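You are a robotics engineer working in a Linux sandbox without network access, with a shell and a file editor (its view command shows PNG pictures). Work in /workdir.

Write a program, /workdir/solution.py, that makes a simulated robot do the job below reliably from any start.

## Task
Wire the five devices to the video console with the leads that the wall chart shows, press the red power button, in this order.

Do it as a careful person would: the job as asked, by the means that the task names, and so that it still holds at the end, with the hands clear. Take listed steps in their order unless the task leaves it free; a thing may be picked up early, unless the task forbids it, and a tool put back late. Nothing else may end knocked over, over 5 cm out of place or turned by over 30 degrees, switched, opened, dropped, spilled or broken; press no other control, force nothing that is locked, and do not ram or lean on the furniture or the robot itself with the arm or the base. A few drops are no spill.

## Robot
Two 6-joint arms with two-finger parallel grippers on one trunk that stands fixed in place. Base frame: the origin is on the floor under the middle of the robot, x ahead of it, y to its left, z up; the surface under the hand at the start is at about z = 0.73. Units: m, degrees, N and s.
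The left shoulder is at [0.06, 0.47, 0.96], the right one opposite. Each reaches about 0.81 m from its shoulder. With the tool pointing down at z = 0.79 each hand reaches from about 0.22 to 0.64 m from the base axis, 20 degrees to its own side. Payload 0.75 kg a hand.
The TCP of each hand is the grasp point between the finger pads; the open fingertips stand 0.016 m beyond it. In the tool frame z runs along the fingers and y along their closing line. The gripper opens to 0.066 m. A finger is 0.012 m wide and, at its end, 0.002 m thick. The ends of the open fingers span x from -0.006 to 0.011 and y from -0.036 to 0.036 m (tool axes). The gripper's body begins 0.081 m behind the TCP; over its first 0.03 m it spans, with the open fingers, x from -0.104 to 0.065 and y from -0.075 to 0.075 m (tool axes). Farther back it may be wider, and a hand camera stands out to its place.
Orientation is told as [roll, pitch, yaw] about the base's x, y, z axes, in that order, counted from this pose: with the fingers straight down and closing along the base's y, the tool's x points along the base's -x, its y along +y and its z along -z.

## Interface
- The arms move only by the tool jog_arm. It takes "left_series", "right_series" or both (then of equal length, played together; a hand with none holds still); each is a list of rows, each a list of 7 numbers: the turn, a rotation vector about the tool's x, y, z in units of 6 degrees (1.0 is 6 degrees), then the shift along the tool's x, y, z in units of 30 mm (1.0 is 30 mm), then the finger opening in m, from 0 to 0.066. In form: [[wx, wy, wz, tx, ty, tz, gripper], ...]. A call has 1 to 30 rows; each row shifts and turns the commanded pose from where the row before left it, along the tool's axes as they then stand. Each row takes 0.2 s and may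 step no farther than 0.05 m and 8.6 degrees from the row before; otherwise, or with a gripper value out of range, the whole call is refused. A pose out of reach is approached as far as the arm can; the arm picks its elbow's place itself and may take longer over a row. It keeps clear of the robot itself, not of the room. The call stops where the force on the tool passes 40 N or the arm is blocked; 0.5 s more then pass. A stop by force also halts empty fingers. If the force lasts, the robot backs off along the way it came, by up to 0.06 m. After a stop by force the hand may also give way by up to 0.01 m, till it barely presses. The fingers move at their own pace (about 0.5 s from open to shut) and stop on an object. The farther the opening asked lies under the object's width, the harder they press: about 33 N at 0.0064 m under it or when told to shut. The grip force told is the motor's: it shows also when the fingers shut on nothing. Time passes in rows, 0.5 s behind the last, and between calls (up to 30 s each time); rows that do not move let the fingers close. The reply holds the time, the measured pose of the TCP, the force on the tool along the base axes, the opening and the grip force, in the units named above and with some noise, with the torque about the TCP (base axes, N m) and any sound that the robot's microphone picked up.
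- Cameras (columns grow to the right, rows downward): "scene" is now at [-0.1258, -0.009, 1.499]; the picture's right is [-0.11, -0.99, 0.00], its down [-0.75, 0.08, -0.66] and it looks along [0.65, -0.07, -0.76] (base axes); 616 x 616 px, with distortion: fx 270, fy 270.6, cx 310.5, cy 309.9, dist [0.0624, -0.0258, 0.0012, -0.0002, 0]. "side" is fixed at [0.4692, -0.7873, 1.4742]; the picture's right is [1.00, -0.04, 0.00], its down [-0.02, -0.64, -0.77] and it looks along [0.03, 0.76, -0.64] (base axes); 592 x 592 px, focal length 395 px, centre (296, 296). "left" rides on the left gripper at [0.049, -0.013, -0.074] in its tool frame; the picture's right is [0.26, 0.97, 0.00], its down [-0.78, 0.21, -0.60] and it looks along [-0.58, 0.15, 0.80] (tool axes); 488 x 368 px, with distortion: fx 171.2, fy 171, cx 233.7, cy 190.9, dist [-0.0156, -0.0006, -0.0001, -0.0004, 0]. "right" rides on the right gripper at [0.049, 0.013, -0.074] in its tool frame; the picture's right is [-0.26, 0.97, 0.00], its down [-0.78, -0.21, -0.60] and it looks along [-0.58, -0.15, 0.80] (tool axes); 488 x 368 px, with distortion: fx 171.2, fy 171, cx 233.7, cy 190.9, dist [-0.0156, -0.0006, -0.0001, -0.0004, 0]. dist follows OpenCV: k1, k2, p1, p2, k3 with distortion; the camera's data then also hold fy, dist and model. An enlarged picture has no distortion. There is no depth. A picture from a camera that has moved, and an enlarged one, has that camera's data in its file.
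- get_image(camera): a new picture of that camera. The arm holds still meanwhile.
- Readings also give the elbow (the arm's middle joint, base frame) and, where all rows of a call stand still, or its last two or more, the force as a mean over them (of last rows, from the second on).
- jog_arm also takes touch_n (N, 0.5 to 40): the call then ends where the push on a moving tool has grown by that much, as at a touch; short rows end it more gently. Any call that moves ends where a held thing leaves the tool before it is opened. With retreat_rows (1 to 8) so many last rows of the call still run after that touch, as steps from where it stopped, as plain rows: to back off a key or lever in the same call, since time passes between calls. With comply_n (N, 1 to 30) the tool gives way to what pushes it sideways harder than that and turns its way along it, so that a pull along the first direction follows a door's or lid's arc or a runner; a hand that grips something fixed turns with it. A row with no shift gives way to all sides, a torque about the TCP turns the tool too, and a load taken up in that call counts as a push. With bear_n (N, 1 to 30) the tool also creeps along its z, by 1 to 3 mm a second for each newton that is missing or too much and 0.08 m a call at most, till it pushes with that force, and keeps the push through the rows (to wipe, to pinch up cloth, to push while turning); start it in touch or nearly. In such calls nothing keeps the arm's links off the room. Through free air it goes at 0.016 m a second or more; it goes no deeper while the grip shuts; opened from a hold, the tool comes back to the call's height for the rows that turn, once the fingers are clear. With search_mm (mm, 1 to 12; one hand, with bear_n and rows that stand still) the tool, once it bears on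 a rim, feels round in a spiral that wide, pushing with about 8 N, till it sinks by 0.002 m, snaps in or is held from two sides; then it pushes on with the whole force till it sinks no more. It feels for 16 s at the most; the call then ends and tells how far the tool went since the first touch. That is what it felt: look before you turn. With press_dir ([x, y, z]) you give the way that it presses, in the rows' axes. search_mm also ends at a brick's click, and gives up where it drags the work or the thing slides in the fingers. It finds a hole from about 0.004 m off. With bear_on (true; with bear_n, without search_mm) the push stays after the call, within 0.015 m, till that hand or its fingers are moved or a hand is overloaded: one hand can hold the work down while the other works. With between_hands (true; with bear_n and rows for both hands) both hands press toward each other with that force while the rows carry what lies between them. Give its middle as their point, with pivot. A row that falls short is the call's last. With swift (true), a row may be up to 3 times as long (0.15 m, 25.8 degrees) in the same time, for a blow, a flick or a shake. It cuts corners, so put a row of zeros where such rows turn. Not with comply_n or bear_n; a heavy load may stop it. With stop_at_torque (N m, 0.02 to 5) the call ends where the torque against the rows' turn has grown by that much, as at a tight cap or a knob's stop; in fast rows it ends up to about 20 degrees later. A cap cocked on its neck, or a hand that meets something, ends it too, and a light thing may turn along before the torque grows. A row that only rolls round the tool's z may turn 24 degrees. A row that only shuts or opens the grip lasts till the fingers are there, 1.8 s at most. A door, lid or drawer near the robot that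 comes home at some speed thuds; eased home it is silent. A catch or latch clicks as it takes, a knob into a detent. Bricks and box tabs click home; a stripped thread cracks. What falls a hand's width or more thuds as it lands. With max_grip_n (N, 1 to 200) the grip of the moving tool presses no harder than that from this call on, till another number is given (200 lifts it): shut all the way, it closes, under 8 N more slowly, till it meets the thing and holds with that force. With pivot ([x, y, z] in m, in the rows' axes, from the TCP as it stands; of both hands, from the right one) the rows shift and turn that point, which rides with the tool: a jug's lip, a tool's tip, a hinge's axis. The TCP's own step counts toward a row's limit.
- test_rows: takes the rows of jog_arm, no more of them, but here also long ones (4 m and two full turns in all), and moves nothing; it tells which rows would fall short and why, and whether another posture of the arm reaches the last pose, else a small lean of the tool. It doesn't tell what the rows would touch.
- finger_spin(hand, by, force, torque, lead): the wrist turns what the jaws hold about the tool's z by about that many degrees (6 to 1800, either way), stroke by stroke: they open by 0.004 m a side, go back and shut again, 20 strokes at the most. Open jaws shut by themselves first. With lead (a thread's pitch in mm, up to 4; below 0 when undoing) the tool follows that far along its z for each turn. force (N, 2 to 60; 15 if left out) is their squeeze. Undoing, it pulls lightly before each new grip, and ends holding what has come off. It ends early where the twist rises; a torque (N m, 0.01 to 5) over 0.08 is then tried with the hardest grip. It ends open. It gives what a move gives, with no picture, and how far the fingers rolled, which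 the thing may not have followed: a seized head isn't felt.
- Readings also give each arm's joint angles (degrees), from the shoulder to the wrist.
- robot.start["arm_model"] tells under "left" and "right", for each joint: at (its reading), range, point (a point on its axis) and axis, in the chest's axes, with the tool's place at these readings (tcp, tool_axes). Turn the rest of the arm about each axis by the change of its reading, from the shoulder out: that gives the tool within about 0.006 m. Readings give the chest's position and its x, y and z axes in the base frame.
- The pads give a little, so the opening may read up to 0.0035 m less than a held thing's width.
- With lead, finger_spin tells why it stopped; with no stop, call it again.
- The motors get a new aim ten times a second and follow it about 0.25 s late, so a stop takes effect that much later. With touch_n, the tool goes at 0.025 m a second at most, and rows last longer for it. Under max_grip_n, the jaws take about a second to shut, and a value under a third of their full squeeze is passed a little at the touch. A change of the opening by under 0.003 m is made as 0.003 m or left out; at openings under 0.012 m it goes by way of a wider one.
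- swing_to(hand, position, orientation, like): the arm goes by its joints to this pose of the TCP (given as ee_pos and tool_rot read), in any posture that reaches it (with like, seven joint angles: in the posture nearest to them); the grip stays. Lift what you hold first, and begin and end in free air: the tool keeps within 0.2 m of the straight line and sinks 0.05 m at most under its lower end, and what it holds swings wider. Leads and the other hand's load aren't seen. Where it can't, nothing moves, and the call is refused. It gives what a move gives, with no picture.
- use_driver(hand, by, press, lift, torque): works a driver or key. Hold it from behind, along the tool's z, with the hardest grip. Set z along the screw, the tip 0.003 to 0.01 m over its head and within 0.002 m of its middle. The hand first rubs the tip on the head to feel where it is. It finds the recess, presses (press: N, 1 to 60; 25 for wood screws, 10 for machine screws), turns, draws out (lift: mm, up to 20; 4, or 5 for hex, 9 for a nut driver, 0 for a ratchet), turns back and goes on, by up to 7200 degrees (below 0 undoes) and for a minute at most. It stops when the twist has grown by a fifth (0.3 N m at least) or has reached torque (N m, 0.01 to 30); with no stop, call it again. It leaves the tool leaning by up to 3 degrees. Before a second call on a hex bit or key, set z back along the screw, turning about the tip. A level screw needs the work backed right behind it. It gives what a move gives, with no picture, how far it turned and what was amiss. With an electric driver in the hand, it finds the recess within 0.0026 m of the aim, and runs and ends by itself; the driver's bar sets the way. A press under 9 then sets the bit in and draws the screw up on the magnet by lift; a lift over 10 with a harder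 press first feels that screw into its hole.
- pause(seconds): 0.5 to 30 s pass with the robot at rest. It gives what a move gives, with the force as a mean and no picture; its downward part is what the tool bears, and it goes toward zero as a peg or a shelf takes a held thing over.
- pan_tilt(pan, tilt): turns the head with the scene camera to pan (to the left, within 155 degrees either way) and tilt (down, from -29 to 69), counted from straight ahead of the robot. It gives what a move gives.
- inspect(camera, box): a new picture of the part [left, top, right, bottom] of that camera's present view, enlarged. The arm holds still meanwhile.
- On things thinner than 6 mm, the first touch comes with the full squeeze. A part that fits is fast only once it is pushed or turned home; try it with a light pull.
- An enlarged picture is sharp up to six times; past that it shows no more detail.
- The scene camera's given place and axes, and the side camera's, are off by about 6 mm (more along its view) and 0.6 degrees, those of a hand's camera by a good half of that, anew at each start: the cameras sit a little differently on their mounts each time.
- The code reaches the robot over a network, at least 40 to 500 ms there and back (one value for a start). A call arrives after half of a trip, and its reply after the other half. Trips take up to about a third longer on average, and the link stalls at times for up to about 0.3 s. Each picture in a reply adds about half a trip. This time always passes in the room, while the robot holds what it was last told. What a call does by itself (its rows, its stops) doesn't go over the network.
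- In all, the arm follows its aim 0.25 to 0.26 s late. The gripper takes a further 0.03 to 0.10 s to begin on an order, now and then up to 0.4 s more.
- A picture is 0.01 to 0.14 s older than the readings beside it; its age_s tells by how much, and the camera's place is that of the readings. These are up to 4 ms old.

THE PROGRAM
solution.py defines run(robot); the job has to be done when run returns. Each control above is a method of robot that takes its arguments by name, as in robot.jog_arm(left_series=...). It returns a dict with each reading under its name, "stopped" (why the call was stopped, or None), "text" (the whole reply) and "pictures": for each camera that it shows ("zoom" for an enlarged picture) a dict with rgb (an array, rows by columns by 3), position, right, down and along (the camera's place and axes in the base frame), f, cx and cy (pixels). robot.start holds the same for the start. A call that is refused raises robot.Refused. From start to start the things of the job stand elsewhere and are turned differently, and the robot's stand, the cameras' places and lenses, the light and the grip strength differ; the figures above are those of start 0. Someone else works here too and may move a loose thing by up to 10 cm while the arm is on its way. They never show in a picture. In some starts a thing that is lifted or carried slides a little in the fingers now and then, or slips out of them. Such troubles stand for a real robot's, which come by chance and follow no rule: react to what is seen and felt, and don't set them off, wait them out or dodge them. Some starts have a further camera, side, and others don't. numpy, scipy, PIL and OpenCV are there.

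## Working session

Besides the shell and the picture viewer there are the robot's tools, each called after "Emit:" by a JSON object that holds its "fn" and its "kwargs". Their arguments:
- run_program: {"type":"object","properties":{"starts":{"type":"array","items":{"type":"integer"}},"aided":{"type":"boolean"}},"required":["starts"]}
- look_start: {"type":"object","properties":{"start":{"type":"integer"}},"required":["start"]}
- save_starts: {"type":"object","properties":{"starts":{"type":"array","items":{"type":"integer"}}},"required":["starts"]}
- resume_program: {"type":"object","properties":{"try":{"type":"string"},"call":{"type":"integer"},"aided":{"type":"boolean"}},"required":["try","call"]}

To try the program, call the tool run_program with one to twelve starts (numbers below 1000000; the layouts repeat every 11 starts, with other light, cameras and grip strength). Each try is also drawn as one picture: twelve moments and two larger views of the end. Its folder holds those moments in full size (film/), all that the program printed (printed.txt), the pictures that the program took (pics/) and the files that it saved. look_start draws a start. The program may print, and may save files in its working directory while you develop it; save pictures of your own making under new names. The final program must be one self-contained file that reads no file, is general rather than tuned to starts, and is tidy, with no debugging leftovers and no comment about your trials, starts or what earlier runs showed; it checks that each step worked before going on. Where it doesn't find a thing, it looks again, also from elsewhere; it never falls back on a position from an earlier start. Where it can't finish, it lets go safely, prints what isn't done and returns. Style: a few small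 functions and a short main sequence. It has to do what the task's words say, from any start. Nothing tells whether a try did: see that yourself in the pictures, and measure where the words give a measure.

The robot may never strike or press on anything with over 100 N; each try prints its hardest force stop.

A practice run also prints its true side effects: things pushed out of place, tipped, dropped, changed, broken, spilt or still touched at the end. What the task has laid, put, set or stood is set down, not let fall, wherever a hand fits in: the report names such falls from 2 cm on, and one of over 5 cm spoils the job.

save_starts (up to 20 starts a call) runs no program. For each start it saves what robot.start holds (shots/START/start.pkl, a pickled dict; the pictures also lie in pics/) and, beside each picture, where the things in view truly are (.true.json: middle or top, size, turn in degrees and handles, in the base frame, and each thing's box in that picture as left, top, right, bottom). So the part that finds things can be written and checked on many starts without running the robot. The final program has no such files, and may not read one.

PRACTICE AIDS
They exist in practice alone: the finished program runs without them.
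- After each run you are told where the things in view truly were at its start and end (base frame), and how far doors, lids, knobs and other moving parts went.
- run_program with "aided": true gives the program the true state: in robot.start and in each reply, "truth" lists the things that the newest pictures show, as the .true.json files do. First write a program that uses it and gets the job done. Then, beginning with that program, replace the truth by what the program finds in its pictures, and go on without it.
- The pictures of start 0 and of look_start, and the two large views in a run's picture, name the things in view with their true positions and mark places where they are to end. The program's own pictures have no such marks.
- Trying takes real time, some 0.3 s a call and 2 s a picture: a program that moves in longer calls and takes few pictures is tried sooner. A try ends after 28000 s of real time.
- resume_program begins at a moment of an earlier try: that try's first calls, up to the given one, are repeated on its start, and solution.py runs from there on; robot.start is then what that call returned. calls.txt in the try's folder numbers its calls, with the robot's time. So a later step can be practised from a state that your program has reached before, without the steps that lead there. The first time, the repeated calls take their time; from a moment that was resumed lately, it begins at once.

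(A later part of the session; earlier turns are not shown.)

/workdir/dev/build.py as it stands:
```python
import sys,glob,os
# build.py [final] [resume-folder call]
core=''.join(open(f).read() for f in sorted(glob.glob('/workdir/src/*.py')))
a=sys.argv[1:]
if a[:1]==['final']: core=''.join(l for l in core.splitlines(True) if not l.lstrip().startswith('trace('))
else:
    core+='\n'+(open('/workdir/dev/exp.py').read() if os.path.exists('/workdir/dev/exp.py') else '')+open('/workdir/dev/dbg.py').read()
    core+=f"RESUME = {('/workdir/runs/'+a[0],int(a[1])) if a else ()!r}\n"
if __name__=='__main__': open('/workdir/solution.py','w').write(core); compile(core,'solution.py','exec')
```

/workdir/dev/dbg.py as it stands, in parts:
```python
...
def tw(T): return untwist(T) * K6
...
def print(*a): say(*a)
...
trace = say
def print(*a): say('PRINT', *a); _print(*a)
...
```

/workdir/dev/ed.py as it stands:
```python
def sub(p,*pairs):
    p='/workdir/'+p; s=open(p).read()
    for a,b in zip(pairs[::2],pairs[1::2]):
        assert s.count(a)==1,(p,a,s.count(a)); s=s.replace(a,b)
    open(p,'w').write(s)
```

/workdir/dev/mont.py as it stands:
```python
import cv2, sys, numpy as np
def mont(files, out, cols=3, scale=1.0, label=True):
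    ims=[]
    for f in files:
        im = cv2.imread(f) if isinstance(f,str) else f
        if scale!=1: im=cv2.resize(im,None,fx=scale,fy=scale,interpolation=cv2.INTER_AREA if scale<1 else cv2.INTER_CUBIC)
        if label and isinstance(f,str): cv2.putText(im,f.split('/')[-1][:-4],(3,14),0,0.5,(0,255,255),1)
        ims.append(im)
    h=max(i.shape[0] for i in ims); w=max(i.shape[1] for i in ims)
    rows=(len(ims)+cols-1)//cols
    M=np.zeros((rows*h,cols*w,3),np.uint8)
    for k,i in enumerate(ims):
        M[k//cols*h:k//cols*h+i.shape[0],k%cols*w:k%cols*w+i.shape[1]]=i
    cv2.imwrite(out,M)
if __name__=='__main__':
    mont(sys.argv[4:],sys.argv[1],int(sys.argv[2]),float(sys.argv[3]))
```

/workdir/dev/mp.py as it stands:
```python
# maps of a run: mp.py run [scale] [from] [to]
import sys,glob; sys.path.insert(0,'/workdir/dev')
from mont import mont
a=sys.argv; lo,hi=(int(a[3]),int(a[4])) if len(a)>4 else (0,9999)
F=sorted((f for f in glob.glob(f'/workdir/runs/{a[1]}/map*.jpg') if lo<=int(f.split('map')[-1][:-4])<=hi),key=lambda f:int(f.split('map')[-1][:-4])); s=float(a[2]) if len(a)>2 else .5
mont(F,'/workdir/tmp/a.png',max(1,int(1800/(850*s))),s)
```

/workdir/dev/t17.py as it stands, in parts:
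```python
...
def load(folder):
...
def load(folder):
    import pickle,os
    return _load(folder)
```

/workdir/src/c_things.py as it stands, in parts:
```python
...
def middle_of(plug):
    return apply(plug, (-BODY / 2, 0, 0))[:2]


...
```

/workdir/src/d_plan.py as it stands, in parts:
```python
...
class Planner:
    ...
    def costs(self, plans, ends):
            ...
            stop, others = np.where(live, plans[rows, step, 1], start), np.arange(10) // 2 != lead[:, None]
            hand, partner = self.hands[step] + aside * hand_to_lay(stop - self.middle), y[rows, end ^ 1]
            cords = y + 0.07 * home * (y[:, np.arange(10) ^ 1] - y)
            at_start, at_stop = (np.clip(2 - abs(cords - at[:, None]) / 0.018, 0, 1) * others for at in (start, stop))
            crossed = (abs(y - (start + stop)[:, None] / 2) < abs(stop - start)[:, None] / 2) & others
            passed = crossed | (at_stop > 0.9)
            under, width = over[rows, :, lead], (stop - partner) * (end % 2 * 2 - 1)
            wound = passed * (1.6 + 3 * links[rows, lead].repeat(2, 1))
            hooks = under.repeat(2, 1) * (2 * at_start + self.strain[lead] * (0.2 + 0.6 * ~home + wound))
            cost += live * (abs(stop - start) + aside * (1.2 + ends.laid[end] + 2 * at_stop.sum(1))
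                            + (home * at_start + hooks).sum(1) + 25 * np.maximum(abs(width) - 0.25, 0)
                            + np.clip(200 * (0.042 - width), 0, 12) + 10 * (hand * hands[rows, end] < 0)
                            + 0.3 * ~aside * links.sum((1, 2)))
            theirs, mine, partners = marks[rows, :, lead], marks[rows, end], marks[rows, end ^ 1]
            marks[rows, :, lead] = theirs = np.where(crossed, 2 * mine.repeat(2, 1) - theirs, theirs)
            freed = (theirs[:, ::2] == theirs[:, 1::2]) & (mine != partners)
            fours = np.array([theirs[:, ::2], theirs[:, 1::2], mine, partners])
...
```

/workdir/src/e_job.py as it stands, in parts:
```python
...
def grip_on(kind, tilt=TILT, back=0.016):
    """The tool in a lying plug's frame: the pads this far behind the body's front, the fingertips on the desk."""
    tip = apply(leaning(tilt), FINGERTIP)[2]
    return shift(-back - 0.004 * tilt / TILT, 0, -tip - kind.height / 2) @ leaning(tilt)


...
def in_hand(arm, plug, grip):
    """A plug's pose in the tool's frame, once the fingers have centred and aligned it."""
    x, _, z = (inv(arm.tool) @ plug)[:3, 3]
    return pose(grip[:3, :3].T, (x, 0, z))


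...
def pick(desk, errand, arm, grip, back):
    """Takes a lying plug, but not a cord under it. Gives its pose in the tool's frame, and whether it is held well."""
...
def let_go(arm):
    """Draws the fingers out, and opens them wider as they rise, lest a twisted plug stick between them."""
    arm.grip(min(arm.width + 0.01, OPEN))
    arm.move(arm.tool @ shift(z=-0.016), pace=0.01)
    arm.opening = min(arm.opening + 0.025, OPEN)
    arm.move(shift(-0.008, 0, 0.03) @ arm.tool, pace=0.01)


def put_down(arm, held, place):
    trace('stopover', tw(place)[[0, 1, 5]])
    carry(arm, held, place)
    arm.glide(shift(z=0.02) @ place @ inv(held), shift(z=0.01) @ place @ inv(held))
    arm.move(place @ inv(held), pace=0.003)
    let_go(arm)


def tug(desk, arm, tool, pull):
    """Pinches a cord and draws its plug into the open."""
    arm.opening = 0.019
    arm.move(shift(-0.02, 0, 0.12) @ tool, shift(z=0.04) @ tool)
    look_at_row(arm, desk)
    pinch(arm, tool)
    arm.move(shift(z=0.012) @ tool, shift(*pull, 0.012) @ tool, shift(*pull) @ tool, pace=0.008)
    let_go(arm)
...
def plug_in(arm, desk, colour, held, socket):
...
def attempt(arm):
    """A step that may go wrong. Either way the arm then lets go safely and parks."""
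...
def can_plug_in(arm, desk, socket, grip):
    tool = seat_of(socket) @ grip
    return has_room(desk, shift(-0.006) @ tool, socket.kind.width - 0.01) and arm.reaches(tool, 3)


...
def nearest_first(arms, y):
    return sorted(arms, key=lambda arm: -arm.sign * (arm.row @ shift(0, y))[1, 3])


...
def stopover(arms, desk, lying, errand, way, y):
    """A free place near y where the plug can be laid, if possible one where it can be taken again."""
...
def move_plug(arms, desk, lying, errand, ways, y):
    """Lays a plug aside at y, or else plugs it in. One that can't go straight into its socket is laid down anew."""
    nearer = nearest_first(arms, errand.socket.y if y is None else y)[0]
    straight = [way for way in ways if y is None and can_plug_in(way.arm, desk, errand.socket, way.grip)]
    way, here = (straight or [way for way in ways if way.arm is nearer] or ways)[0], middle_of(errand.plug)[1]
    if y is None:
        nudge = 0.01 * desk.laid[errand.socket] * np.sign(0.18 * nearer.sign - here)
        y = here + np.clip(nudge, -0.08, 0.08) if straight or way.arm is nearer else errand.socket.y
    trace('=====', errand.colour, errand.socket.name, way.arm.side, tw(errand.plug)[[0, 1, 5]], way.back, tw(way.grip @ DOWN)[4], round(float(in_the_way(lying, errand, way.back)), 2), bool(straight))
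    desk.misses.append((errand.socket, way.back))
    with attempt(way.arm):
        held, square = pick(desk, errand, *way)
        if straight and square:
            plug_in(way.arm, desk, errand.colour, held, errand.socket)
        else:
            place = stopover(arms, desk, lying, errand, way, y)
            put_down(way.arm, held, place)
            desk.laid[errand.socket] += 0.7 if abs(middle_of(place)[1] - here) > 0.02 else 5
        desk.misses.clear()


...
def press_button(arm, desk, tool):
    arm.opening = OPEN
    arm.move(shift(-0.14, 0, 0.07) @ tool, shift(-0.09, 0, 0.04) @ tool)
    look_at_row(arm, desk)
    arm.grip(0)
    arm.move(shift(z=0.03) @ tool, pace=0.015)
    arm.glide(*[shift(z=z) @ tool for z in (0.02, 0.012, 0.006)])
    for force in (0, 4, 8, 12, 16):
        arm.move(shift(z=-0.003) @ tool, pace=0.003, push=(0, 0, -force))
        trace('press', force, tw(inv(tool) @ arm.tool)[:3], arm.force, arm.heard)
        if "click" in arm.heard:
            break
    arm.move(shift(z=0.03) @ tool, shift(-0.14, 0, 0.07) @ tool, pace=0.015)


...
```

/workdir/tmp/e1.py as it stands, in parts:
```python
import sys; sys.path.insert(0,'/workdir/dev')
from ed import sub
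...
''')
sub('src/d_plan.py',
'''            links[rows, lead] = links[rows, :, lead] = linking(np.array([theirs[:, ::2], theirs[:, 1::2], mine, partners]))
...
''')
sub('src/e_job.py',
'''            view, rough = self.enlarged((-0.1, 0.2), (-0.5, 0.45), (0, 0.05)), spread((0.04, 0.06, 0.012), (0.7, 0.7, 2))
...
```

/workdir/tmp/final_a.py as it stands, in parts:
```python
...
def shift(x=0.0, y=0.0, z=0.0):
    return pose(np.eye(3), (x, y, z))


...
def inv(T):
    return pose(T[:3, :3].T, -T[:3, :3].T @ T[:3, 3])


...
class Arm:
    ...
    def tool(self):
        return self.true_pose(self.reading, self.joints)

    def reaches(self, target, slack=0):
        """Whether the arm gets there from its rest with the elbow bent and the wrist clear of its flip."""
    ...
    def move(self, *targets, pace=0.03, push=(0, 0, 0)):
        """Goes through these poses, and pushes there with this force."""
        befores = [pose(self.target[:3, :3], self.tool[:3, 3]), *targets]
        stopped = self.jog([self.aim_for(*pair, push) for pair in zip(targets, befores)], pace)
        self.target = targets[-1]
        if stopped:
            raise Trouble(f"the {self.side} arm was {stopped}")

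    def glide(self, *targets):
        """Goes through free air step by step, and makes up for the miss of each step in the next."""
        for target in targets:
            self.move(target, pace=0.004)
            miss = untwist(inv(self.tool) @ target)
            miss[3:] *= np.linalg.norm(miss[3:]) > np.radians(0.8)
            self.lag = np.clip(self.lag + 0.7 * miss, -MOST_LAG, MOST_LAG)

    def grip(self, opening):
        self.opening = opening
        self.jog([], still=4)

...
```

```bash
cd /workdir && cat > tmp/e2.py <<'EOF'
import sys; sys.path.insert(0,'/workdir/dev')
from ed import sub
sub('src/d_plan.py','(0.2 + 0.6 * ~home + wound)','(0.5 + 0.3 * ~home + wound)')
sub('src/e_job.py',
'''    arm.move(place @ inv(held), pace=0.003)
    let_go(arm)

''','''    arm.move(place @ inv(held), pace=0.003)


def regrip(arm, place, grip):
    """Takes a plug that was just put down at another tilt. The fingers stay close, lest its cord swing it round."""
    arm.grip(arm.width + 0.0033)
    arm.move(place @ grip, pace=0.001)
    arm.grip(0)
    return in_hand(arm, place, grip)

''',
'''    desk.misses.append((errand.socket, way.back))
    with attempt(way.arm):
        held, square = pick(desk, errand, *way)
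        if straight and square:
            plug_in(way.arm, desk, errand.colour, held, errand.socket)
        else:
            place = stopover(arms, desk, lying, errand, way, y)
            put_down(way.arm, held, place)
            desk.laid[errand.socket] += 0.7 if abs(middle_of(place)[1] - here) > 0.02 else 5
        desk.misses.clear()
''','''    desk.misses.append((socket, way.back))
    with attempt(arm):
        held, square = pick(desk, errand, *way)
        ready = straight and square
        if not ready:
            place = stopover(arms, desk, lying, errand, way, y)
            put_down(arm, held, place)
            desk.laid[socket] += 0.7 if abs(middle_of(place)[1] - here) > 0.02 else 5
            ready = stubborn and square and arm.reaches(place @ usual) and can_plug_in(arm, desk, socket, usual)
            held = regrip(arm, place, usual) if ready else held
        if ready:
            plug_in(arm, desk, errand.colour, held, socket)
        desk.misses.clear()
''',
'''    nearer = nearest_first(arms, errand.socket.y if y is None else y)[0]
    straight = [way for way in ways if y is None and can_plug_in(way.arm, desk, errand.socket, way.grip)]
    way, here = (straight or [way for way in ways if way.arm is nearer] or ways)[0], middle_of(errand.plug)[1]
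    if y is None:
        nudge = 0.01 * desk.laid[errand.socket] * np.sign(0.18 * nearer.sign - here)
        y = here + np.clip(nudge, -0.08, 0.08) if straight or way.arm is nearer else errand.socket.y
''','''    socket, usual, here = errand.socket, grip_on(errand.socket.kind), middle_of(errand.plug)[1]
    nearer, stubborn = nearest_first(arms, socket.y if y is None else y)[0], y is None and desk.laid[socket] >= 5
    straight = [way for way in ways if y is None and can_plug_in(way.arm, desk, socket, way.grip)]
    way = (straight or [way for way in ways if way.arm is nearer] or ways)[0]
    arm, nudge = way.arm, np.clip(0.01 * desk.laid[socket], 0, 0.08) * np.sign(0.18 * nearer.sign - here)
    if y is None:
        y = here + nudge if straight or arm is nearer else socket.y
''')
EOF
python3 tmp/e2.py; grep -n "put_down" src/*.py; sed -n '/^def withdraw/,/arm.park/p' src/e_job.py
```

```text
src/e_job.py:174:def put_down(arm, held, place):
src/e_job.py:471:            put_down(arm, held, place)
def withdraw(arm):
    """Sets down what the hand still holds, and parks it."""
    with suppress(Trouble):
        if arm.opening == 0 and arm.width > 0.0012 and arm.tool[2, 3] > 0.026:
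            clear = shift(min(-0.085 - arm.tool[0, 3], 0)) @ arm.tool
            arm.move(clear, shift(z=0.024 - clear[2, 3]) @ clear, pace=0.008)
    with suppress(Trouble):
        if arm.opening == 0:
            let_go(arm)
    with suppress(Trouble):
        arm.move(shift(min(-0.1 - arm.tool[0, 3], 0), 0, max(0.15 - arm.tool[2, 3], 0)) @ arm.tool)
    arm.park()
```

```bash
cd /workdir && cat > tmp/e3.py <<'EOF'
import sys; sys.path.insert(0,'/workdir/dev')
from ed import sub
sub('src/e_job.py',
'''        ready = straight and square
        if not ready:
            place = stopover(arms, desk, lying, errand, way, y)
            put_down(arm, held, place)
            desk.laid[socket] += 0.7 if abs(middle_of(place)[1] - here) > 0.02 else 5
            ready = stubborn and square and arm.reaches(place @ usual) and can_plug_in(arm, desk, socket, usual)
            held = regrip(arm, place, usual) if ready else held
        if ready:
            plug_in(arm, desk, errand.colour, held, socket)
''','''        if straight and square:
            plug_in(arm, desk, errand.colour, held, socket)
        else:
            place = stopover(arms, desk, lying, errand, way, y)
            put_down(arm, held, place)
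            desk.laid[socket] += 0.7 if abs(middle_of(place)[1] - here) > 0.02 else 5
            if stubborn and square and arm.reaches(place @ usual) and can_plug_in(arm, desk, socket, usual):
                plug_in(arm, desk, errand.colour, regrip(arm, place, usual), socket)
            else:
                let_go(arm)
''')
EOF
python3 tmp/e3.py; sed -n '/^def move_plug/,/^def free_plug/p' src/e_job.py; grep -n -B1 -A3 -E "^ *(479|480|481|482)\b" runs/024_start38/calls.txt | cut -c1-140 | head -20
```

```text
def move_plug(arms, desk, lying, errand, ways, y):
    """Lays a plug aside at y, or else plugs it in. One that can't go straight into its socket is laid down anew."""
    socket, usual, here = errand.socket, grip_on(errand.socket.kind), middle_of(errand.plug)[1]
    nearer, stubborn = nearest_first(arms, socket.y if y is None else y)[0], y is None and desk.laid[socket] >= 5
    straight = [way for way in ways if y is None and can_plug_in(way.arm, desk, socket, way.grip)]
    way = (straight or [way for way in ways if way.arm is nearer] or ways)[0]
    arm, nudge = way.arm, np.clip(0.01 * desk.laid[socket], 0, 0.08) * np.sign(0.18 * nearer.sign - here)
    if y is None:
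        y = here + nudge if straight or arm is nearer else socket.y
    trace('=====', errand.colour, errand.socket.name, way.arm.side, tw(errand.plug)[[0, 1, 5]], way.back, tw(way.grip @ DOWN)[4], round(float(in_the_way(lying, errand, way.back)), 2), bool(straight))
    desk.misses.append((socket, way.back))
    with attempt(arm):
        held, square = pick(desk, errand, *way)
        if straight and square:
            plug_in(arm, desk, errand.colour, held, socket)
        else:
            place = stopover(arms, desk, lying, errand, way, y)
            put_down(arm, held, place)
            desk.laid[socket] += 0.7 if abs(middle_of(place)[1] - here) > 0.02 else 5
            if stubborn and square and arm.reaches(place @ usual) and can_plug_in(arm, desk, socket, usual):
                plug_in(arm, desk, errand.colour, regrip(arm, place, usual), socket)
            else:
                let_go(arm)
        desk.misses.clear()


def free_plug(arms, desk, lying, errand, hooked=()):
478-478 1148.5 s jog_arm
479:479 1149.4 s swing_to
480:480 1149.7 s inspect
481:481 1150.0 s inspect
482:482 1156.8 s jog_arm
483-483 1157.0 s get_image
484-484 1157.5 s inspect
485-485 1160.9 s jog_arm
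```

```bash
cd /workdir && python3 dev/build.py 024_start38 26 && tail -1 solution.py
```

```text
RESUME = ('/workdir/runs/024_start38', 26)
```

Emit:
{"fn": "resume_program", "kwargs": {"try": "024_start38", "call": 479}}

```text
start 38: the program ran to its end; ended at 1552 s after 212 calls; force stops 0; side effects: none; picture: runs/025_start38/film.png
truly, at the start (base frame, m): yellow lead middle [0.315, 0.082, 0.732]; yellow plug middle [0.444, 0.069, 0.736], turned -113.0 degrees; yellow plug middle [0.417, 0.001, 0.736], turned -112.0 degrees; red lead middle [0.35, 0.218, 0.732]; red plug middle [0.434, 0.322, 0.735], turned -53.0 degrees; red plug middle [0.468, 0.26, 0.735], turned -56.0 degrees; green lead middle [0.321, 0.137, 0.736]; green plug middle [0.433, 0.182, 0.736], turned -85.0 degrees; green plug middle [0.459, 0.136, 0.736], turned -81.0 degrees; blue lead middle [0.269, -0.285, 0.732]; blue plug middle [0.371, -0.204, 0.735], turned -68.0 degrees; blue plug middle [0.398, -0.271, 0.735], turned -68.0 degrees; white lead middle [0.278, -0.093, 0.732]; white plug middle [0.405, -0.064, 0.735], turned -93.0 degrees; white plug middle [0.401, -0.136, 0.735], turned -93.0 degrees; red power button middle [0.591, -0.013, 0.789], slid to -0.0 (shut 0.0, open 0.003)
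truly, at the end (base frame, m): yellow lead middle [0.394, 0.206, 0.746]; yellow plug middle [0.51, 0.312, 0.758], turned -89.0 degrees; yellow plug middle [0.51, 0.101, 0.759], turned -90.0 degrees; red lead middle [0.387, 0.191, 0.742]; red plug middle [0.51, 0.225, 0.758], turned -90.0 degrees; red plug middle [0.51, 0.145, 0.758], turned -90.0 degrees; green lead middle [0.387, -0.046, 0.741]; green plug middle [0.513, 0.013, 0.758], turned -90.0 degrees; green plug middle [0.513, -0.098, 0.758], turned -90.0 degrees; blue lead middle [0.401, -0.064, 0.745]; blue plug middle [0.51, 0.057, 0.759], turned -90.0 degrees; blue plug middle [0.511, -0.187, 0.758], turned -90.0 degrees; white lead middle [0.45, -0.155, 0.753]; white plug middle [0.511, -0.031, 0.758], turned -90.0 degrees; white plug middle [0.51, -0.281, 0.758], turned -87.0 degrees; red power button middle [0.591, -0.013, 0.789], slid to -0.0 (shut 0.0, open 0.003)
truly, parts that move: red power button slides from 0 (shut) to 3 (open) mm: -0 at the start, -0 to 3 on the way, -0 at the end
A step went wrong: the left arm was stopped in row 16 (left hand): the held thing left the tool; the commanded pose is now the measured one.
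The five devices are wired and the console is on.
```

```bash
cd /workdir && python3 dev/sm.py 025 | cut -c1-260; python3 dev/mp.py 025_start38 0.6; grep -v -E "seated|plan|cost" runs/025_start38/log.txt | awk -F'[][]' '$2>=48' | cut -c1-150 | head -40
```

```text
## 025_start38
 28 bc l (-100,4,82) b16 t8 relay way0.05 s68[-1 3 -1 0 0 -8] w18.9 ->[-105,-1,36]
 48 bc l (-114,2,84) b16 t8 relay s60[-2 3 -0 -0 0 -7] w18.9 ->[-90,38,36] !stopped in row 16 (left hand): the held thing left the tool; the comma !the left arm was stopped in row 16 (left hand): the held thing left t THUD
 67 bc l (-143,150,86) b19 t30 way0.03 noloc s79[-4 3 2 -1 9 -4] w18.9 s92 |24N:8 SNAP|28N:11
103 bd r (-97,-271,-40) b9 t30 way0.22 s99 w19.1 ->[-75,-270,-36]
123 bd r (-79,-271,-38) b13 t30 s100 w18.9 s91 |15N:6 SNAP|20N:10
153 !depths r0.1 r-0.1 y-0.3 y-0.3 g1.2 g1.2 b1.4 b1.0 w-1.0 w-1.5
153 !sure? console DRIVE s92 depth-2.4 w15.0|20N:8 s99 depth-0.9 w15.0|24N:9 !stopped in row 12 (right hand): the arm was blocked; the commanded pos|24N:9 s99 depth-0.6
203 !depths r0.0 r-0.1 y-0.2 y-0.3 g1.2 g1.2 b1.3 b1.1 w-1.0 w-0.1
204 button w0.0 CLICK 0N:0.8 CLICK lamp 0 w0.0 CLICK 0N:1.2 lamp 100 !The five devices are wired and the console is on.
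   errands 5 snaps 2 pressed
[48] ===== blue console SCREEN left [-114.04    1.92   84.00] 0.016 -8.0 0.02 False
[50]   locate l True [-117   -6   49] moved [ 0.11  0.02 -0.13] [-0.07 -0.01 -0.04] share 0.98
[51]   plug [-1.51  2.75 -0.31 -0.01  0.20 -7.49] 0.6 w 31.1
[56]   shut 18.9 z 17.5 [-2.40  3.90  2.30] [ 54  64  45 -11  81 131]
[56] stopover [-90.00  38.00  36.00]
[62]    STOP stopped in row 16 (left hand): the held thing left the tool; the commanded pose is now the measured one
[62] PRINT A step went wrong: the left arm was stopped in row 16 (left hand): the held thing left the tool; the commanded pose is now the measured one
[64]    HEARD heard: pop, thud
[65] park [ 1.98  1.10  1.63  0.05  0.60 -0.09]
[67] ===== blue console SCREEN left [-143.40  150.46   85.50] 0.019 -30.0 0.03 True
[69]   locate l False [-145  134   57] moved [ 0.00  0.00  0.00] [ 0.00  0.00  0.00] share 0.15
[70]   plug [-3.82  2.57  1.57 -0.66  8.71 -4.20] 0.79 w 30.8
[75]   shut 18.9 z 25.2 [-1.20  1.40  0.80] [ 50  45  86 -24  69 141]
[79]   locate l True [-62   3  37] moved [-0.58 -0.00  0.77] [ 0.02 -0.16 -0.11] share 0.71
[80]   plug [ 0.14  0.76 -0.05 -0.17 -0.38  0.99] 0.92 w 18.9
[83] near [-2.50  0.22 -1.40  0.36  0.57  0.24]
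[84] push 1 [ 1.84 -0.05 -0.35  0.34  0.58 -0.01] [-3.10  3.20  1.50]
[85] push 5 [ 2.99 -0.32 -0.60  0.16  0.65 -0.11] [-1.90 -1.70 -2.90]
[86] push 10 [ 4.05 -0.36 -0.17  0.33  0.62 -0.23] [-6.20 -1.10 -5.10]
[87] push 15 [ 4.28 -0.66 -0.03  0.25  0.82 -0.10] [-10.10   0.40  -6.00]
[88] push 20 [ 5.33 -1.06 -0.43  0.07  0.72 -0.09] [-12.40  -0.40  -7.30]
[89] push 24 [ 5.87 -1.43 -0.37 -0.02  0.62 -0.04] [-16.00  -2.10  -8.30]
[90] push 24 [ 6.71 -1.52  0.08 -0.02  0.60 -0.24] [-17.70  -4.40  -6.80]
[91] push 24 [ 7.09 -1.33  0.05 -0.01  0.81  0.04] [-20.40   5.20  -4.70]
[92] push 24 [ 7.23 -1.41 -0.12  0.07  0.79 -0.02] [-18.80   0.50  -9.90]
[93] push 24 [ 8.27 -1.19  0.41 -0.11  0.60 -0.11] [-15.70  -2.60  -5.40]
[94]    HEARD heard: snap
[94] push 28 [10.55 -1.61  0.37 -0.12  0.49  0.09] [-22.30  -0.30   0.60]
[101] park [ 1.89 -0.10  0.87 -0.20  0.60  0.35]
[103] ===== blue preview screen right [ -96.70 -271.41  -39.50] 0.009 -30.0 0.22 True
[105]   locate r True [-114 -270   54] moved [-3.11 -1.01  0.31] [-0.52  0.11  0.01] share 0.93
[106]   plug [-0.46 -0.38 -0.42 -0.04  1.69 -1.83] 0.99 w 30.8
[111]   shut 19.1 z 23.5 [-0.30  0.40  0.50] [ 50  40  99 -43  49 120]
[111] stopover [ -75.00 -270.50  -36.00]
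[121] park [ 2.00 -0.20  2.66  0.10  0.90 -0.35]
[123] ===== blue preview screen right [ -78.89 -270.52  -37.50] 0.013 -30.0 0.01 True
[125]   locate r True [ -97 -265   55] moved [-1.14  0.25 -0.06] [-0.07 -0.08 -0.07] share 0.94
[126]   plug [-1.83 -1.25  0.81 -5.33  1.35 -1.37] 1.0 w 30.8
[131]   shut 18.9 z 22.1 [-1.90 -2.40  1.50] [ 48  44  92 -38  55 108]
[135]   locate r True [ -51 -240   42] moved [-0.84  2.08 -0.49] [ 0.20  0.08  0.06] share 0.98
```

View /workdir/tmp/a.png

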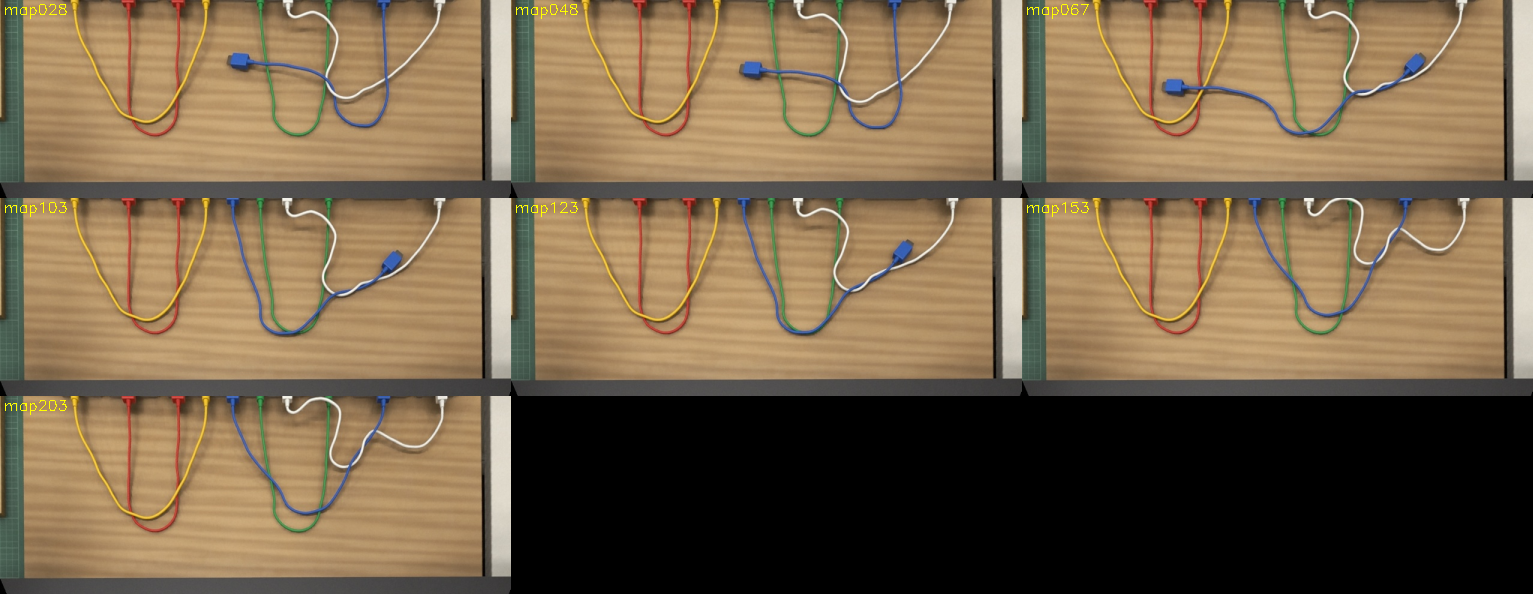

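```bash
cd /workdir && cat > dev/calls.py <<'EOF'
import sys,pickle,numpy as np
np.set_printoptions(precision=1,suppress=True,linewidth=200)
t=pickle.load(open(f'/workdir/runs/{sys.argv[1]}/tape.pkl','rb'))
for n in range(int(sys.argv[2]),int(sys.argv[3])+1):
    nm,kw,r,_=t['calls'][n-1]
    side=next((s for s in('left','right') if s+'_series' in kw or kw.get('hand')==s or kw.get('camera')==s),None)
    if isinstance(r,str) or not side: print(n,nm); continue
    rows=np.array(kw.get(side+'_series',[[0]*7]))
    print(n,nm,side[0],len(rows),'open',round(rows[-1,6]*1e3,1),'t',r['time'],np.array(r[side+'_ee_pos'])*1e3,np.array(r[side+'_tool_rot']),'F',np.array(r[side+'_force']),'w',round(r[side+'_grip_width']*1e3,1),r[side+'_grip_force'],r.get('heard'),(r['stopped'] or '')[:60])
EOF
python3 dev/calls.py 025_start38 54 66; python3 dev/calls.py 025_start38 204 215;  python3 dev/calls.py 024_start38 841 852
```

```text
54 jog_arm l 5 open 31.0 t 1212.3 [418.4  57.6 759.1] [  1.3 -14.9  74.9] F [-1.9  3.   0.5] w 31.1 0.0 None 
55 jog_arm l 11 open 31.0 t 1215.2 [414.5  52.8 747.8] [  1.  -14.6  74.5] F [-2.4  3.9  2.3] w 30.8 0.0 None 
56 jog_arm l 4 open 0.0 t 1217.0 [414.8  51.9 747.5] [  0.7 -14.4  74.6] F [0.2 0.3 4.3] w 18.9 33.4 None 
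57 jog_arm l 14 open 0.0 t 1220.7 [422.5  94.6 781.3] [  5.8 -11.7  33.5] F [ 0.4 -2.2  0.5] w 18.9 33.0 None 
58 jog_arm l 7 open 0.0 t 1222.9 [424.3  94.5 762.9] [  5.8 -11.5  33. ] F [-1.9  1.8  1.1] w 18.9 32.2 None 
59 jog_arm l 5 open 0.0 t 1224.6 [428.2  93.9 755.1] [  5.5 -12.1  32.6] F [-2.4  1.6  0.8] w 18.9 33.4 None 
60 jog_arm l 6 open 0.0 t 1226.6 [430.8  93.6 746.8] [  5.1 -12.4  32.8] F [-2.7  2.1  3.9] w 18.9 32.7 None 
61 jog_arm l 4 open 22.2 t 1228.1 [431.4  92.7 746.9] [  4.8 -12.5  32.8] F [-3.1  1.1  3.4] w 22.8 2.5 None 
62 jog_arm l 19 open 22.2 t 1232.1 [431.1  86.  755.1] [  3.8 -33.2  32.3] F [0.5 0.4 3.5] w 22.3 1.1 None stopped in row 16 (left hand): the held thing left the tool;
63 jog_arm l 8 open 22.2 t 1234.4 [429.   81.6 894.3] [  2.9 -32.8  33.7] F [-0.3 -0.2  1.7] w 22.3 1.1 None 
64 jog_arm l 10 open 22.2 t 1237.3 [ 330.5  413.7 1030.3] [ -1.5 -29.8   0.9] F [ 1.  -0.5  0.7] w 21.9 0.0 pop, thud 
65 swing_to l 1 open 0.0 t 1238.4 [ 329.1  411.1 1027.6] [ -0.1 -29.4   0.1] F [0.  0.4 0.3] w 21.9 0.0 None 
66 inspect
204 inspect
205 jog_arm r 20 open 66.0 t 1494.1 [494.3 -21.3 836.3] [ -5.5 -51.7   5.1] F [-1.7 -3.4 -0.1] w 65.8 0.0 None 
841 jog_arm r 20 open 66.0 t 1848.3 [494.5 -19.  837. ] [ -5.2 -51.7   5. ] F [-1.7 -0.5  1.3] w 65.8 0.0 None Traceback (most recent call last):
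  File "/workdir/dev/calls.py", line 9, in <module>
    print(n,nm,side[0],len(rows),'open',round(rows[-1,6]*1e3,1),'t',r['time'],np.array(r[side+'_ee_pos'])*1e3,np.array(r[side+'_tool_rot']),'F',np.array(r[side+'_force']),'w',round(r[side+'_grip_width']*1e3,1),r[side+'_grip_force'],r.get('heard'),(r['stopped'] or '')[:60])
                                                                    ~^^^^^^^^
KeyError: 'time'
Traceback (most recent call last):
  File "/workdir/dev/calls.py", line 9, in <module>
    print(n,nm,side[0],len(rows),'open',round(rows[-1,6]*1e3,1),'t',r['time'],np.array(r[side+'_ee_pos'])*1e3,np.array(r[side+'_tool_rot']),'F',np.array(r[side+'_force']),'w',round(r[side+'_grip_width']*1e3,1),r[side+'_grip_force'],r.get('heard'),(r['stopped'] or '')[:60])
                                                                    ~^^^^^^^^
KeyError: 'time'
```

View /workdir/runs/025_start38/film.png

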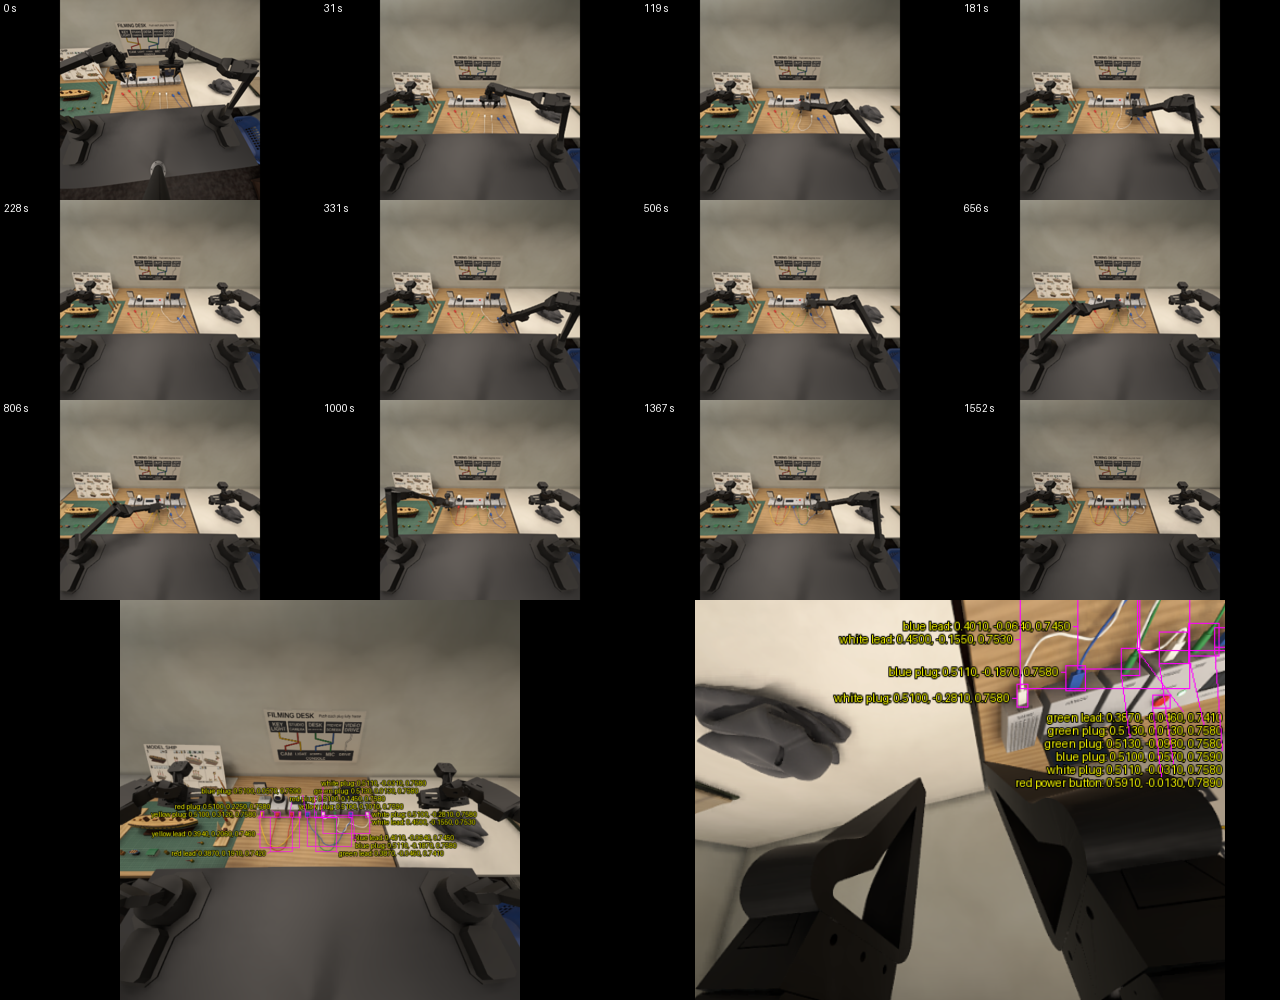

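```bash
cd /workdir && sed -i "s/if isinstance(r,str) or not side:/if isinstance(r,str) or not side or 'time' not in r:/" dev/calls.py; python3 dev/calls.py 025_start38 204 236;  python3 dev/calls.py 024_start38 841 852; grep -h -c "click" runs/02[0-4]_start*/log.txt | sort | uniq -c; grep -h lamp runs/02[0-4]_start*/log.txt | grep -c " 0$"
```

```text
204 inspect
205 jog_arm r 20 open 66.0 t 1494.1 [494.3 -21.3 836.3] [ -5.5 -51.7   5.1] F [-1.7 -3.4 -0.1] w 65.8 0.0 None 
206 get_image
207 jog_arm r 4 open 0.0 t 1496.5 [494.9 -20.6 836.2] [ -5.5 -51.7   5.1] F [-1.9 -2.6  1.4] w 0.0 24.0 None 
208 jog_arm r 9 open 0.0 t 1499.0 [581.9 -21.5 821.1] [ -5.5 -51.1   5. ] F [-2.9 -3.6  1.1] w 0.0 23.6 None 
209 jog_arm r 6 open 0.0 t 1500.9 [582.6 -20.9 811.4] [ -5.8 -51.1   5.1] F [-3.3 -3.8  0. ] w 0.0 23.8 None 
210 jog_arm r 4 open 0.0 t 1502.5 [583.6 -15.  813.2] [ -4.1 -51.6   4.3] F [-2.5 -2.9  1. ] w 0.0 24.1 None 
211 jog_arm r 5 open 0.0 t 1504.2 [584.5 -14.6 813.3] [ -2.7 -52.4   2.7] F [ 0.8  0.6 -0.3] w 0.0 23.6 None 
212 jog_arm r 5 open 0.0 t 1506.0 [585.6 -13.6 807.9] [ -2.  -53.    2.3] F [-0.2 -0.2  2.1] w 0.0 23.8 click 
213 jog_arm r 15 open 0.0 t 1509.7 [442.2 -10.6 878.8] [ -2.8 -52.6   3.4] F [ 1.4  2.4 -1.4] w 0.0 23.5 click 
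214 jog_arm r 4 open 10.0 t 1511.2 [442.1 -10.9 878.9] [ -2.9 -52.9   3.8] F [2.2 3.3 0.3] w 9.9 0.0 None 
215 jog_arm r 4 open 10.0 t 1512.7 [426.7  -9.  890.2] [ -2.6 -53.5   3.9] F [ 2.4  1.4 -0.8] w 9.9 0.0 None 
216 jog_arm r 6 open 35.0 t 1514.6 [416.3  -9.5 916.8] [ -3.  -53.7   4.2] F [ 0.7  0.5 -1. ] w 35.0 0.1 None 
217 jog_arm r 3 open 35.0 t 1516.0 [414.   -6.7 918.8] [ -2.5 -54.4   4. ] F [-0.6  1.3  0.8] w 35.0 0.1 None 
218 jog_arm r 11 open 35.0 t 1518.9 [ 330.3 -408.8 1028.1] [ -0.5 -29.4   0.1] F [2.  0.1 0.6] w 35.0 0.0 None 
219 swing_to r 1 open 0.0 t 1519.9 [ 329.5 -408.9 1026.6] [ -0.3 -29.2   0.1] F [1.2 1.8 0.8] w 35.0 0.1 None 
220 inspect
221 inspect
222 jog_arm r 20 open 66.0 t 1525.3 [493.9 -22.  834.9] [ -5.1 -51.6  12.8] F [-1.  -3.1  1. ] w 66.0 0.0 None 
223 get_image
224 jog_arm r 4 open 0.0 t 1527.8 [494.2 -21.8 835. ] [ -5.  -51.5  12.7] F [-1.3 -3.9  0.1] w 0.0 26.2 None 
225 jog_arm r 9 open 0.0 t 1530.5 [582.2 -22.6 820.1] [ -5.3 -51.   12.6] F [-2.8 -2.9  0.7] w 0.0 26.1 None 
226 jog_arm r 6 open 0.0 t 1532.4 [582.8 -21.3 813. ] [ -5.1 -51.1  12.7] F [-1.6 -1.3  0.8] w 0.0 25.8 None 
227 jog_arm r 4 open 0.0 t 1533.9 [583.4 -18.8 813.3] [ -4.1 -51.5  12. ] F [-3.3 -3.3  0.7] w 0.0 26.3 None 
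228 jog_arm r 4 open 0.0 t 1535.5 [584.7 -16.5 813.3] [ -2.6 -52.7  11.1] F [ 0.9  0.9 -0.1] w 0.0 25.1 None 
229 jog_arm r 5 open 0.0 t 1537.2 [584.7 -16.6 805.3] [ -3.3 -52.5  11.7] F [-3.6 -3.9  3.8] w 0.0 25.8 click 
230 jog_arm r 16 open 0.0 t 1541.2 [446.9 -13.7 877.7] [ -3.3 -52.9  12. ] F [ 0.9  3.  -0.6] w 0.0 26.0 None 
231 jog_arm r 4 open 10.0 t 1542.9 [446.4 -14.6 877.2] [ -3.2 -52.9  11.7] F [ 0.5  3.1 -1.1] w 9.9 0.0 None 
232 jog_arm r 4 open 10.0 t 1544.4 [433.6 -14.8 887.3] [ -3.3 -53.4  12.2] F [ 2.2  2.  -1.8] w 9.9 0.0 None 
233 jog_arm r 6 open 35.0 t 1546.4 [423.1 -15.5 913. ] [ -3.4 -53.6  12.3] F [ 1.   1.5 -1.1] w 35.0 0.0 None 
234 jog_arm r 3 open 35.0 t 1547.8 [422.3 -14.8 913.4] [ -3.5 -54.4  12.6] F [0.9 1.5 0.5] w 35.0 0.0 None 
235 jog_arm r 11 open 35.0 t 1550.7 [ 332.  -409.2 1025.8] [ -0.3 -29.7   0.3] F [1.  0.6 0.4] w 35.0 0.1 None 
236 swing_to r 1 open 0.0 t 1551.6 [ 329.9 -409.4 1026.6] [  0.  -29.5   0.1] F [0.7 0.4 1.8] w 35.0 0.1 None 
841 jog_arm r 20 open 66.0 t 1848.3 [494.5 -19.  837. ] [ -5.2 -51.7   5. ] F [-1.7 -0.5  1.3] w 65.8 0.0 None 
842 get_image
843 jog_arm r 4 open 0.0 t 1850.6 [494.8 -19.  837. ] [ -5.2 -51.7   4.9] F [-1.3 -1.9  0.6] w 0.0 25.7 None 
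844 jog_arm r 9 open 0.0 t 1853.1 [581.3 -21.1 823.1] [ -5.5 -51.4   4.7] F [-3.  -4.8  1.7] w 0.0 25.5 None 
845 jog_arm r 6 open 0.0 t 1855.0 [581.6 -19.3 812.9] [ -5.9 -51.    5. ] F [-1.8 -2.1  1.2] w 0.0 25.8 None 
846 jog_arm r 4 open 0.0 t 1856.6 [582.2 -14.4 813. ] [ -4.  -51.5   4.5] F [-0.6 -1.2  0. ] w 0.0 25.7 None 
847 jog_arm r 5 open 0.0 t 1858.3 [585.1 -14.1 812.9] [ -1.9 -52.8   2.4] F [ 1.5  1.6 -0.1] w 0.0 25.9 None 
848 jog_arm r 5 open 0.0 t 1860.1 [583.8 -15.1 806.5] [ -2.7 -52.2   3. ] F [-2.2 -4.   3.9] w 0.0 25.4 click 
849 jog_arm r 16 open 0.0 t 1864.0 [442.5 -11.8 878. ] [ -3.2 -52.7   3.6] F [ 2.1  3.1 -1.2] w 0.0 25.4 None 
850 jog_arm r 4 open 10.0 t 1865.5 [442.  -12.2 877.7] [ -3.1 -52.6   3.5] F [ 2.1  1.7 -0.7] w 9.9 0.1 None 
851 jog_arm r 4 open 10.0 t 1867.0 [426.4 -10.7 886.6] [ -3.  -52.9   3.8] F [ 0.6  3.1 -1.3] w 9.9 0.0 None 
852 jog_arm r 6 open 35.0 t 1869.0 [416.6  -9.7 917.2] [ -2.9 -53.2   3.8] F [-0.4  0.7 -1.3] w 35.0 0.2 None 
     26 2
0
```

```bash
cd /workdir && cat > tmp/e4.py <<'EOF'
import sys; sys.path.insert(0,'/workdir/dev')
from ed import sub
sub('src/e_job.py',
'''    arm.grip(arm.width + 0.0033)
    arm.move(place @ grip, pace=0.001)
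''','''    arm.grip(arm.width + 0.0055)
    arm.move(place @ grip, pace=0.003)
''',
'''        if arm.opening == 0:
            let_go(arm)
''','''        if arm.opening == 0 or arm.tool[2, 3] < 0.04:
            let_go(arm)
''',
'''    arm.glide(*[shift(z=z) @ tool for z in (0.02, 0.012, 0.006)])
    for force in (0, 4, 8, 12, 16):
        arm.move(shift(z=-0.003) @ tool, pace=0.003, push=(0, 0, -force))
        trace('press', force, tw(inv(tool) @ arm.tool)[:3], arm.force, arm.heard)
        if "click" in arm.heard:
            break
''','''    arm.glide(*[shift(z=z) @ tool for z in (0.03, 0.021, 0.013, 0.007)])
    for force in (5, 9, 13, 17):
        if "click" not in arm.heard:
            arm.move(shift(z=-0.003) @ tool, pace=0.003, push=(0, 0, -force))
            trace('press', force, tw(inv(tool) @ arm.tool)[:3], arm.force, arm.heard)
''')
EOF
python3 tmp/e4.py; python3 dev/build.py 024_start38 26
```

```text
(no output)
```

Emit:
{"fn": "resume_program", "kwargs": {"try": "024_start38", "call": 479}}

```text
start 38: the program ran to its end; ended at 1361 s after 108 calls; force stops 0; side effects: none; picture: runs/026_start38/film.png
truly, at the start (base frame, m): yellow lead middle [0.315, 0.082, 0.732]; yellow plug middle [0.444, 0.069, 0.736], turned -113.0 degrees; yellow plug middle [0.417, 0.001, 0.736], turned -112.0 degrees; red lead middle [0.35, 0.218, 0.732]; red plug middle [0.434, 0.322, 0.735], turned -53.0 degrees; red plug middle [0.468, 0.26, 0.735], turned -56.0 degrees; green lead middle [0.321, 0.137, 0.736]; green plug middle [0.433, 0.182, 0.736], turned -85.0 degrees; green plug middle [0.459, 0.136, 0.736], turned -81.0 degrees; blue lead middle [0.269, -0.285, 0.732]; blue plug middle [0.371, -0.204, 0.735], turned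 -68.0 degrees; blue plug middle [0.398, -0.271, 0.735], turned -68.0 degrees; white lead middle [0.278, -0.093, 0.732]; white plug middle [0.405, -0.064, 0.735], turned -93.0 degrees; white plug middle [0.401, -0.136, 0.735], turned -93.0 degrees; red power button middle [0.591, -0.013, 0.789], slid to -0.0 (shut 0.0, open 0.003)
truly, at the end (base frame, m): yellow lead middle [0.394, 0.207, 0.746]; yellow plug middle [0.51, 0.312, 0.758], turned -89.0 degrees; yellow plug middle [0.51, 0.101, 0.759], turned -89.0 degrees; red lead middle [0.387, 0.19, 0.742]; red plug middle [0.51, 0.225, 0.758], turned -90.0 degrees; red plug middle [0.51, 0.145, 0.758], turned -90.0 degrees; green lead middle [0.387, -0.043, 0.74]; green plug middle [0.513, 0.013, 0.758], turned -90.0 degrees; green plug middle [0.513, -0.098, 0.758], turned -90.0 degrees; blue lead middle [0.414, -0.089, 0.749]; blue plug middle [0.51, 0.057, 0.758], turned -89.0 degrees; blue plug middle [0.511, -0.187, 0.758], turned -90.0 degrees; white lead middle [0.444, -0.135, 0.753]; white plug middle [0.511, -0.03, 0.758], turned -90.0 degrees; white plug middle [0.51, -0.278, 0.758], turned -94.0 degrees; red power button middle [0.591, -0.013, 0.789], slid to -0.0 (shut 0.0, open 0.003)
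truly, parts that move: red power button slides from 0 (shut) to 3 (open) mm: -0 at the start, -0 to 3 on the way, -0 at the end
The five devices are wired and the console is on.
```

```bash
cd /workdir; python3 dev/sm.py 026 | cut -c1-260; python3 dev/calls.py 026_start38 58 66; grep press runs/026_start38/log.txt; python3 dev/calls.py 026_start38 120 130
```

```text
## 026_start38
 28 bc l (-100,4,82) b16 t8 relay way0.06 s82[-1 3 -2 1 6 -6] w19.1 ->[-105,-1,36]
 48 bc l (-112,2,84) b16 t8 relay way0.05 s71[-0 4 -1 0 -0 -5] w18.9 ->[-90,38,36] w19.1 s87[-12 1 1 0 8 2] |24N:8 SNAP|24N:10
87 !depths r0.0 r-0.1 y-0.1 y-0.3 g1.2 g1.3 b1.3 b1.0 w-0.9 w-1.3
87 !sure? console DRIVE s91 depth-2.1 w15.0|20N:8 s98 depth-0.8
115 !depths r0.1 r-0.1 y-0.1 y-0.3 g1.1 g1.3 b1.3 b1.0 w-0.9 w-0.1
116 button w0.0 CLICK 5N:2.0 lamp 100 !The five devices are wired and the console is on.
   errands 2 snaps 1 pressed
58 jog_arm l 7 open 0.0 t 1221.8 [426.7  95.9 763.9] [  5.7 -11.8  32.9] F [-2.2  1.9  0.3] w 18.9 33.1 None 
59 jog_arm l 5 open 0.0 t 1223.6 [428.7  95.2 754.9] [  5.5 -12.1  32.4] F [-1.8  1.5  1.6] w 18.9 33.3 None 
60 jog_arm l 6 open 0.0 t 1225.6 [431.4  95.8 746.9] [  5.2 -12.4  32.6] F [-2.1  2.7  2.2] w 18.9 32.9 None 
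61 jog_arm l 4 open 24.4 t 1227.8 [432.9  95.  747. ] [  4.8 -12.7  33. ] F [-1.2  0.7  3.7] w 23.0 2.4 None 
62 jog_arm l 8 open 24.4 t 1230.7 [429.8  85.8 756.5] [  3.7 -36.1  32.2] F [-1.2  3.4  0.7] w 25.5 0.2 None 
63 jog_arm l 4 open 0.0 t 1232.4 [430.1  85.6 756.7] [  3.7 -36.2  32.3] F [-2.1  2.5  1.2] w 19.1 32.4 None 
64 jog_arm l 15 open 0.0 t 1236.2 [458.3  62.9 788.7] [  6.9 -31.8  -4.6] F [-2.8  2.3  0.2] w 19.1 33.2 None 
65 jog_arm l 4 open 0.0 t 1237.7 [464.6  60.4 771.2] [  6.7 -32.1  -5. ] F [-0.2 -0.2  0.5] w 19.1 32.8 None 
66 jog_arm l 5 open 0.0 t 1239.4 [474.1  63.1 769.9] [  6.6 -31.7  -4.4] F [-1.9  1.5  0.9] w 19.1 33.6 None 
[125] press 5 [ 4.22 -1.04  2.04] [-6.20 -4.40  9.50] click
120 jog_arm r 9 open 0.0 t 1336.1 [582.9 -20.  822.9] [ -5.  -50.8  12.3] F [-3.4 -2.8  1. ] w 0.0 25.5 None 
121 jog_arm r 5 open 0.0 t 1337.9 [583.  -17.5 823.2] [ -5.2 -51.1  12.6] F [-1.1 -1.3  1.3] w 0.0 25.5 None 
122 jog_arm r 4 open 0.0 t 1339.4 [584.  -14.5 823.6] [ -4.  -51.5  11.9] F [-1.6 -2.3  0.7] w 0.0 26.1 None 
123 jog_arm r 4 open 0.0 t 1340.9 [584.3 -12.2 821.3] [ -2.3 -52.4  10.9] F [0.5 0.9 0.6] w 0.0 25.9 None 
124 jog_arm r 4 open 0.0 t 1342.5 [583.4 -12.9 812.8] [ -2.5 -52.2  11.1] F [-1.5 -2.8  0.5] w 0.0 25.8 None 
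125 jog_arm r 10 open 0.0 t 1345.2 [585.  -13.5 804.8] [ -2.3 -52.4  10.5] F [-6.2 -4.4  9.5] w 0.0 25.8 click 
126 jog_arm r 17 open 0.0 t 1349.3 [444.1 -12.2 878.1] [ -2.7 -52.7  11.3] F [ 1.6  2.1 -1.5] w 0.0 25.9 None 
127 jog_arm r 4 open 10.0 t 1351.1 [443.5 -13.1 877.7] [ -3.1 -52.7  11.7] F [ 1.4  2.3 -1.7] w 9.9 0.1 None 
128 jog_arm r 4 open 10.0 t 1352.6 [429.7 -14.6 887.4] [ -2.8 -53.3  11.8] F [ 1.4  2.8 -1.4] w 9.9 0.1 None 
129 jog_arm r 6 open 35.0 t 1354.5 [420.1 -15.  915.5] [ -2.6 -53.6  11.7] F [ 0.5  1.8 -1.7] w 35.0 0.1 None 
130 jog_arm r 3 open 35.0 t 1356.0 [419.9 -14.8 915.6] [ -2.6 -54.   11.8] F [1.5 3.5 0.1] w 35.0 0.0 None 
```

```bash
cd /workdir && rm -rf tmp/src_027 && cp -r src tmp/src_027 && python3 dev/build.py && tail -1 solution.py
```

```text
RESUME = ()
```

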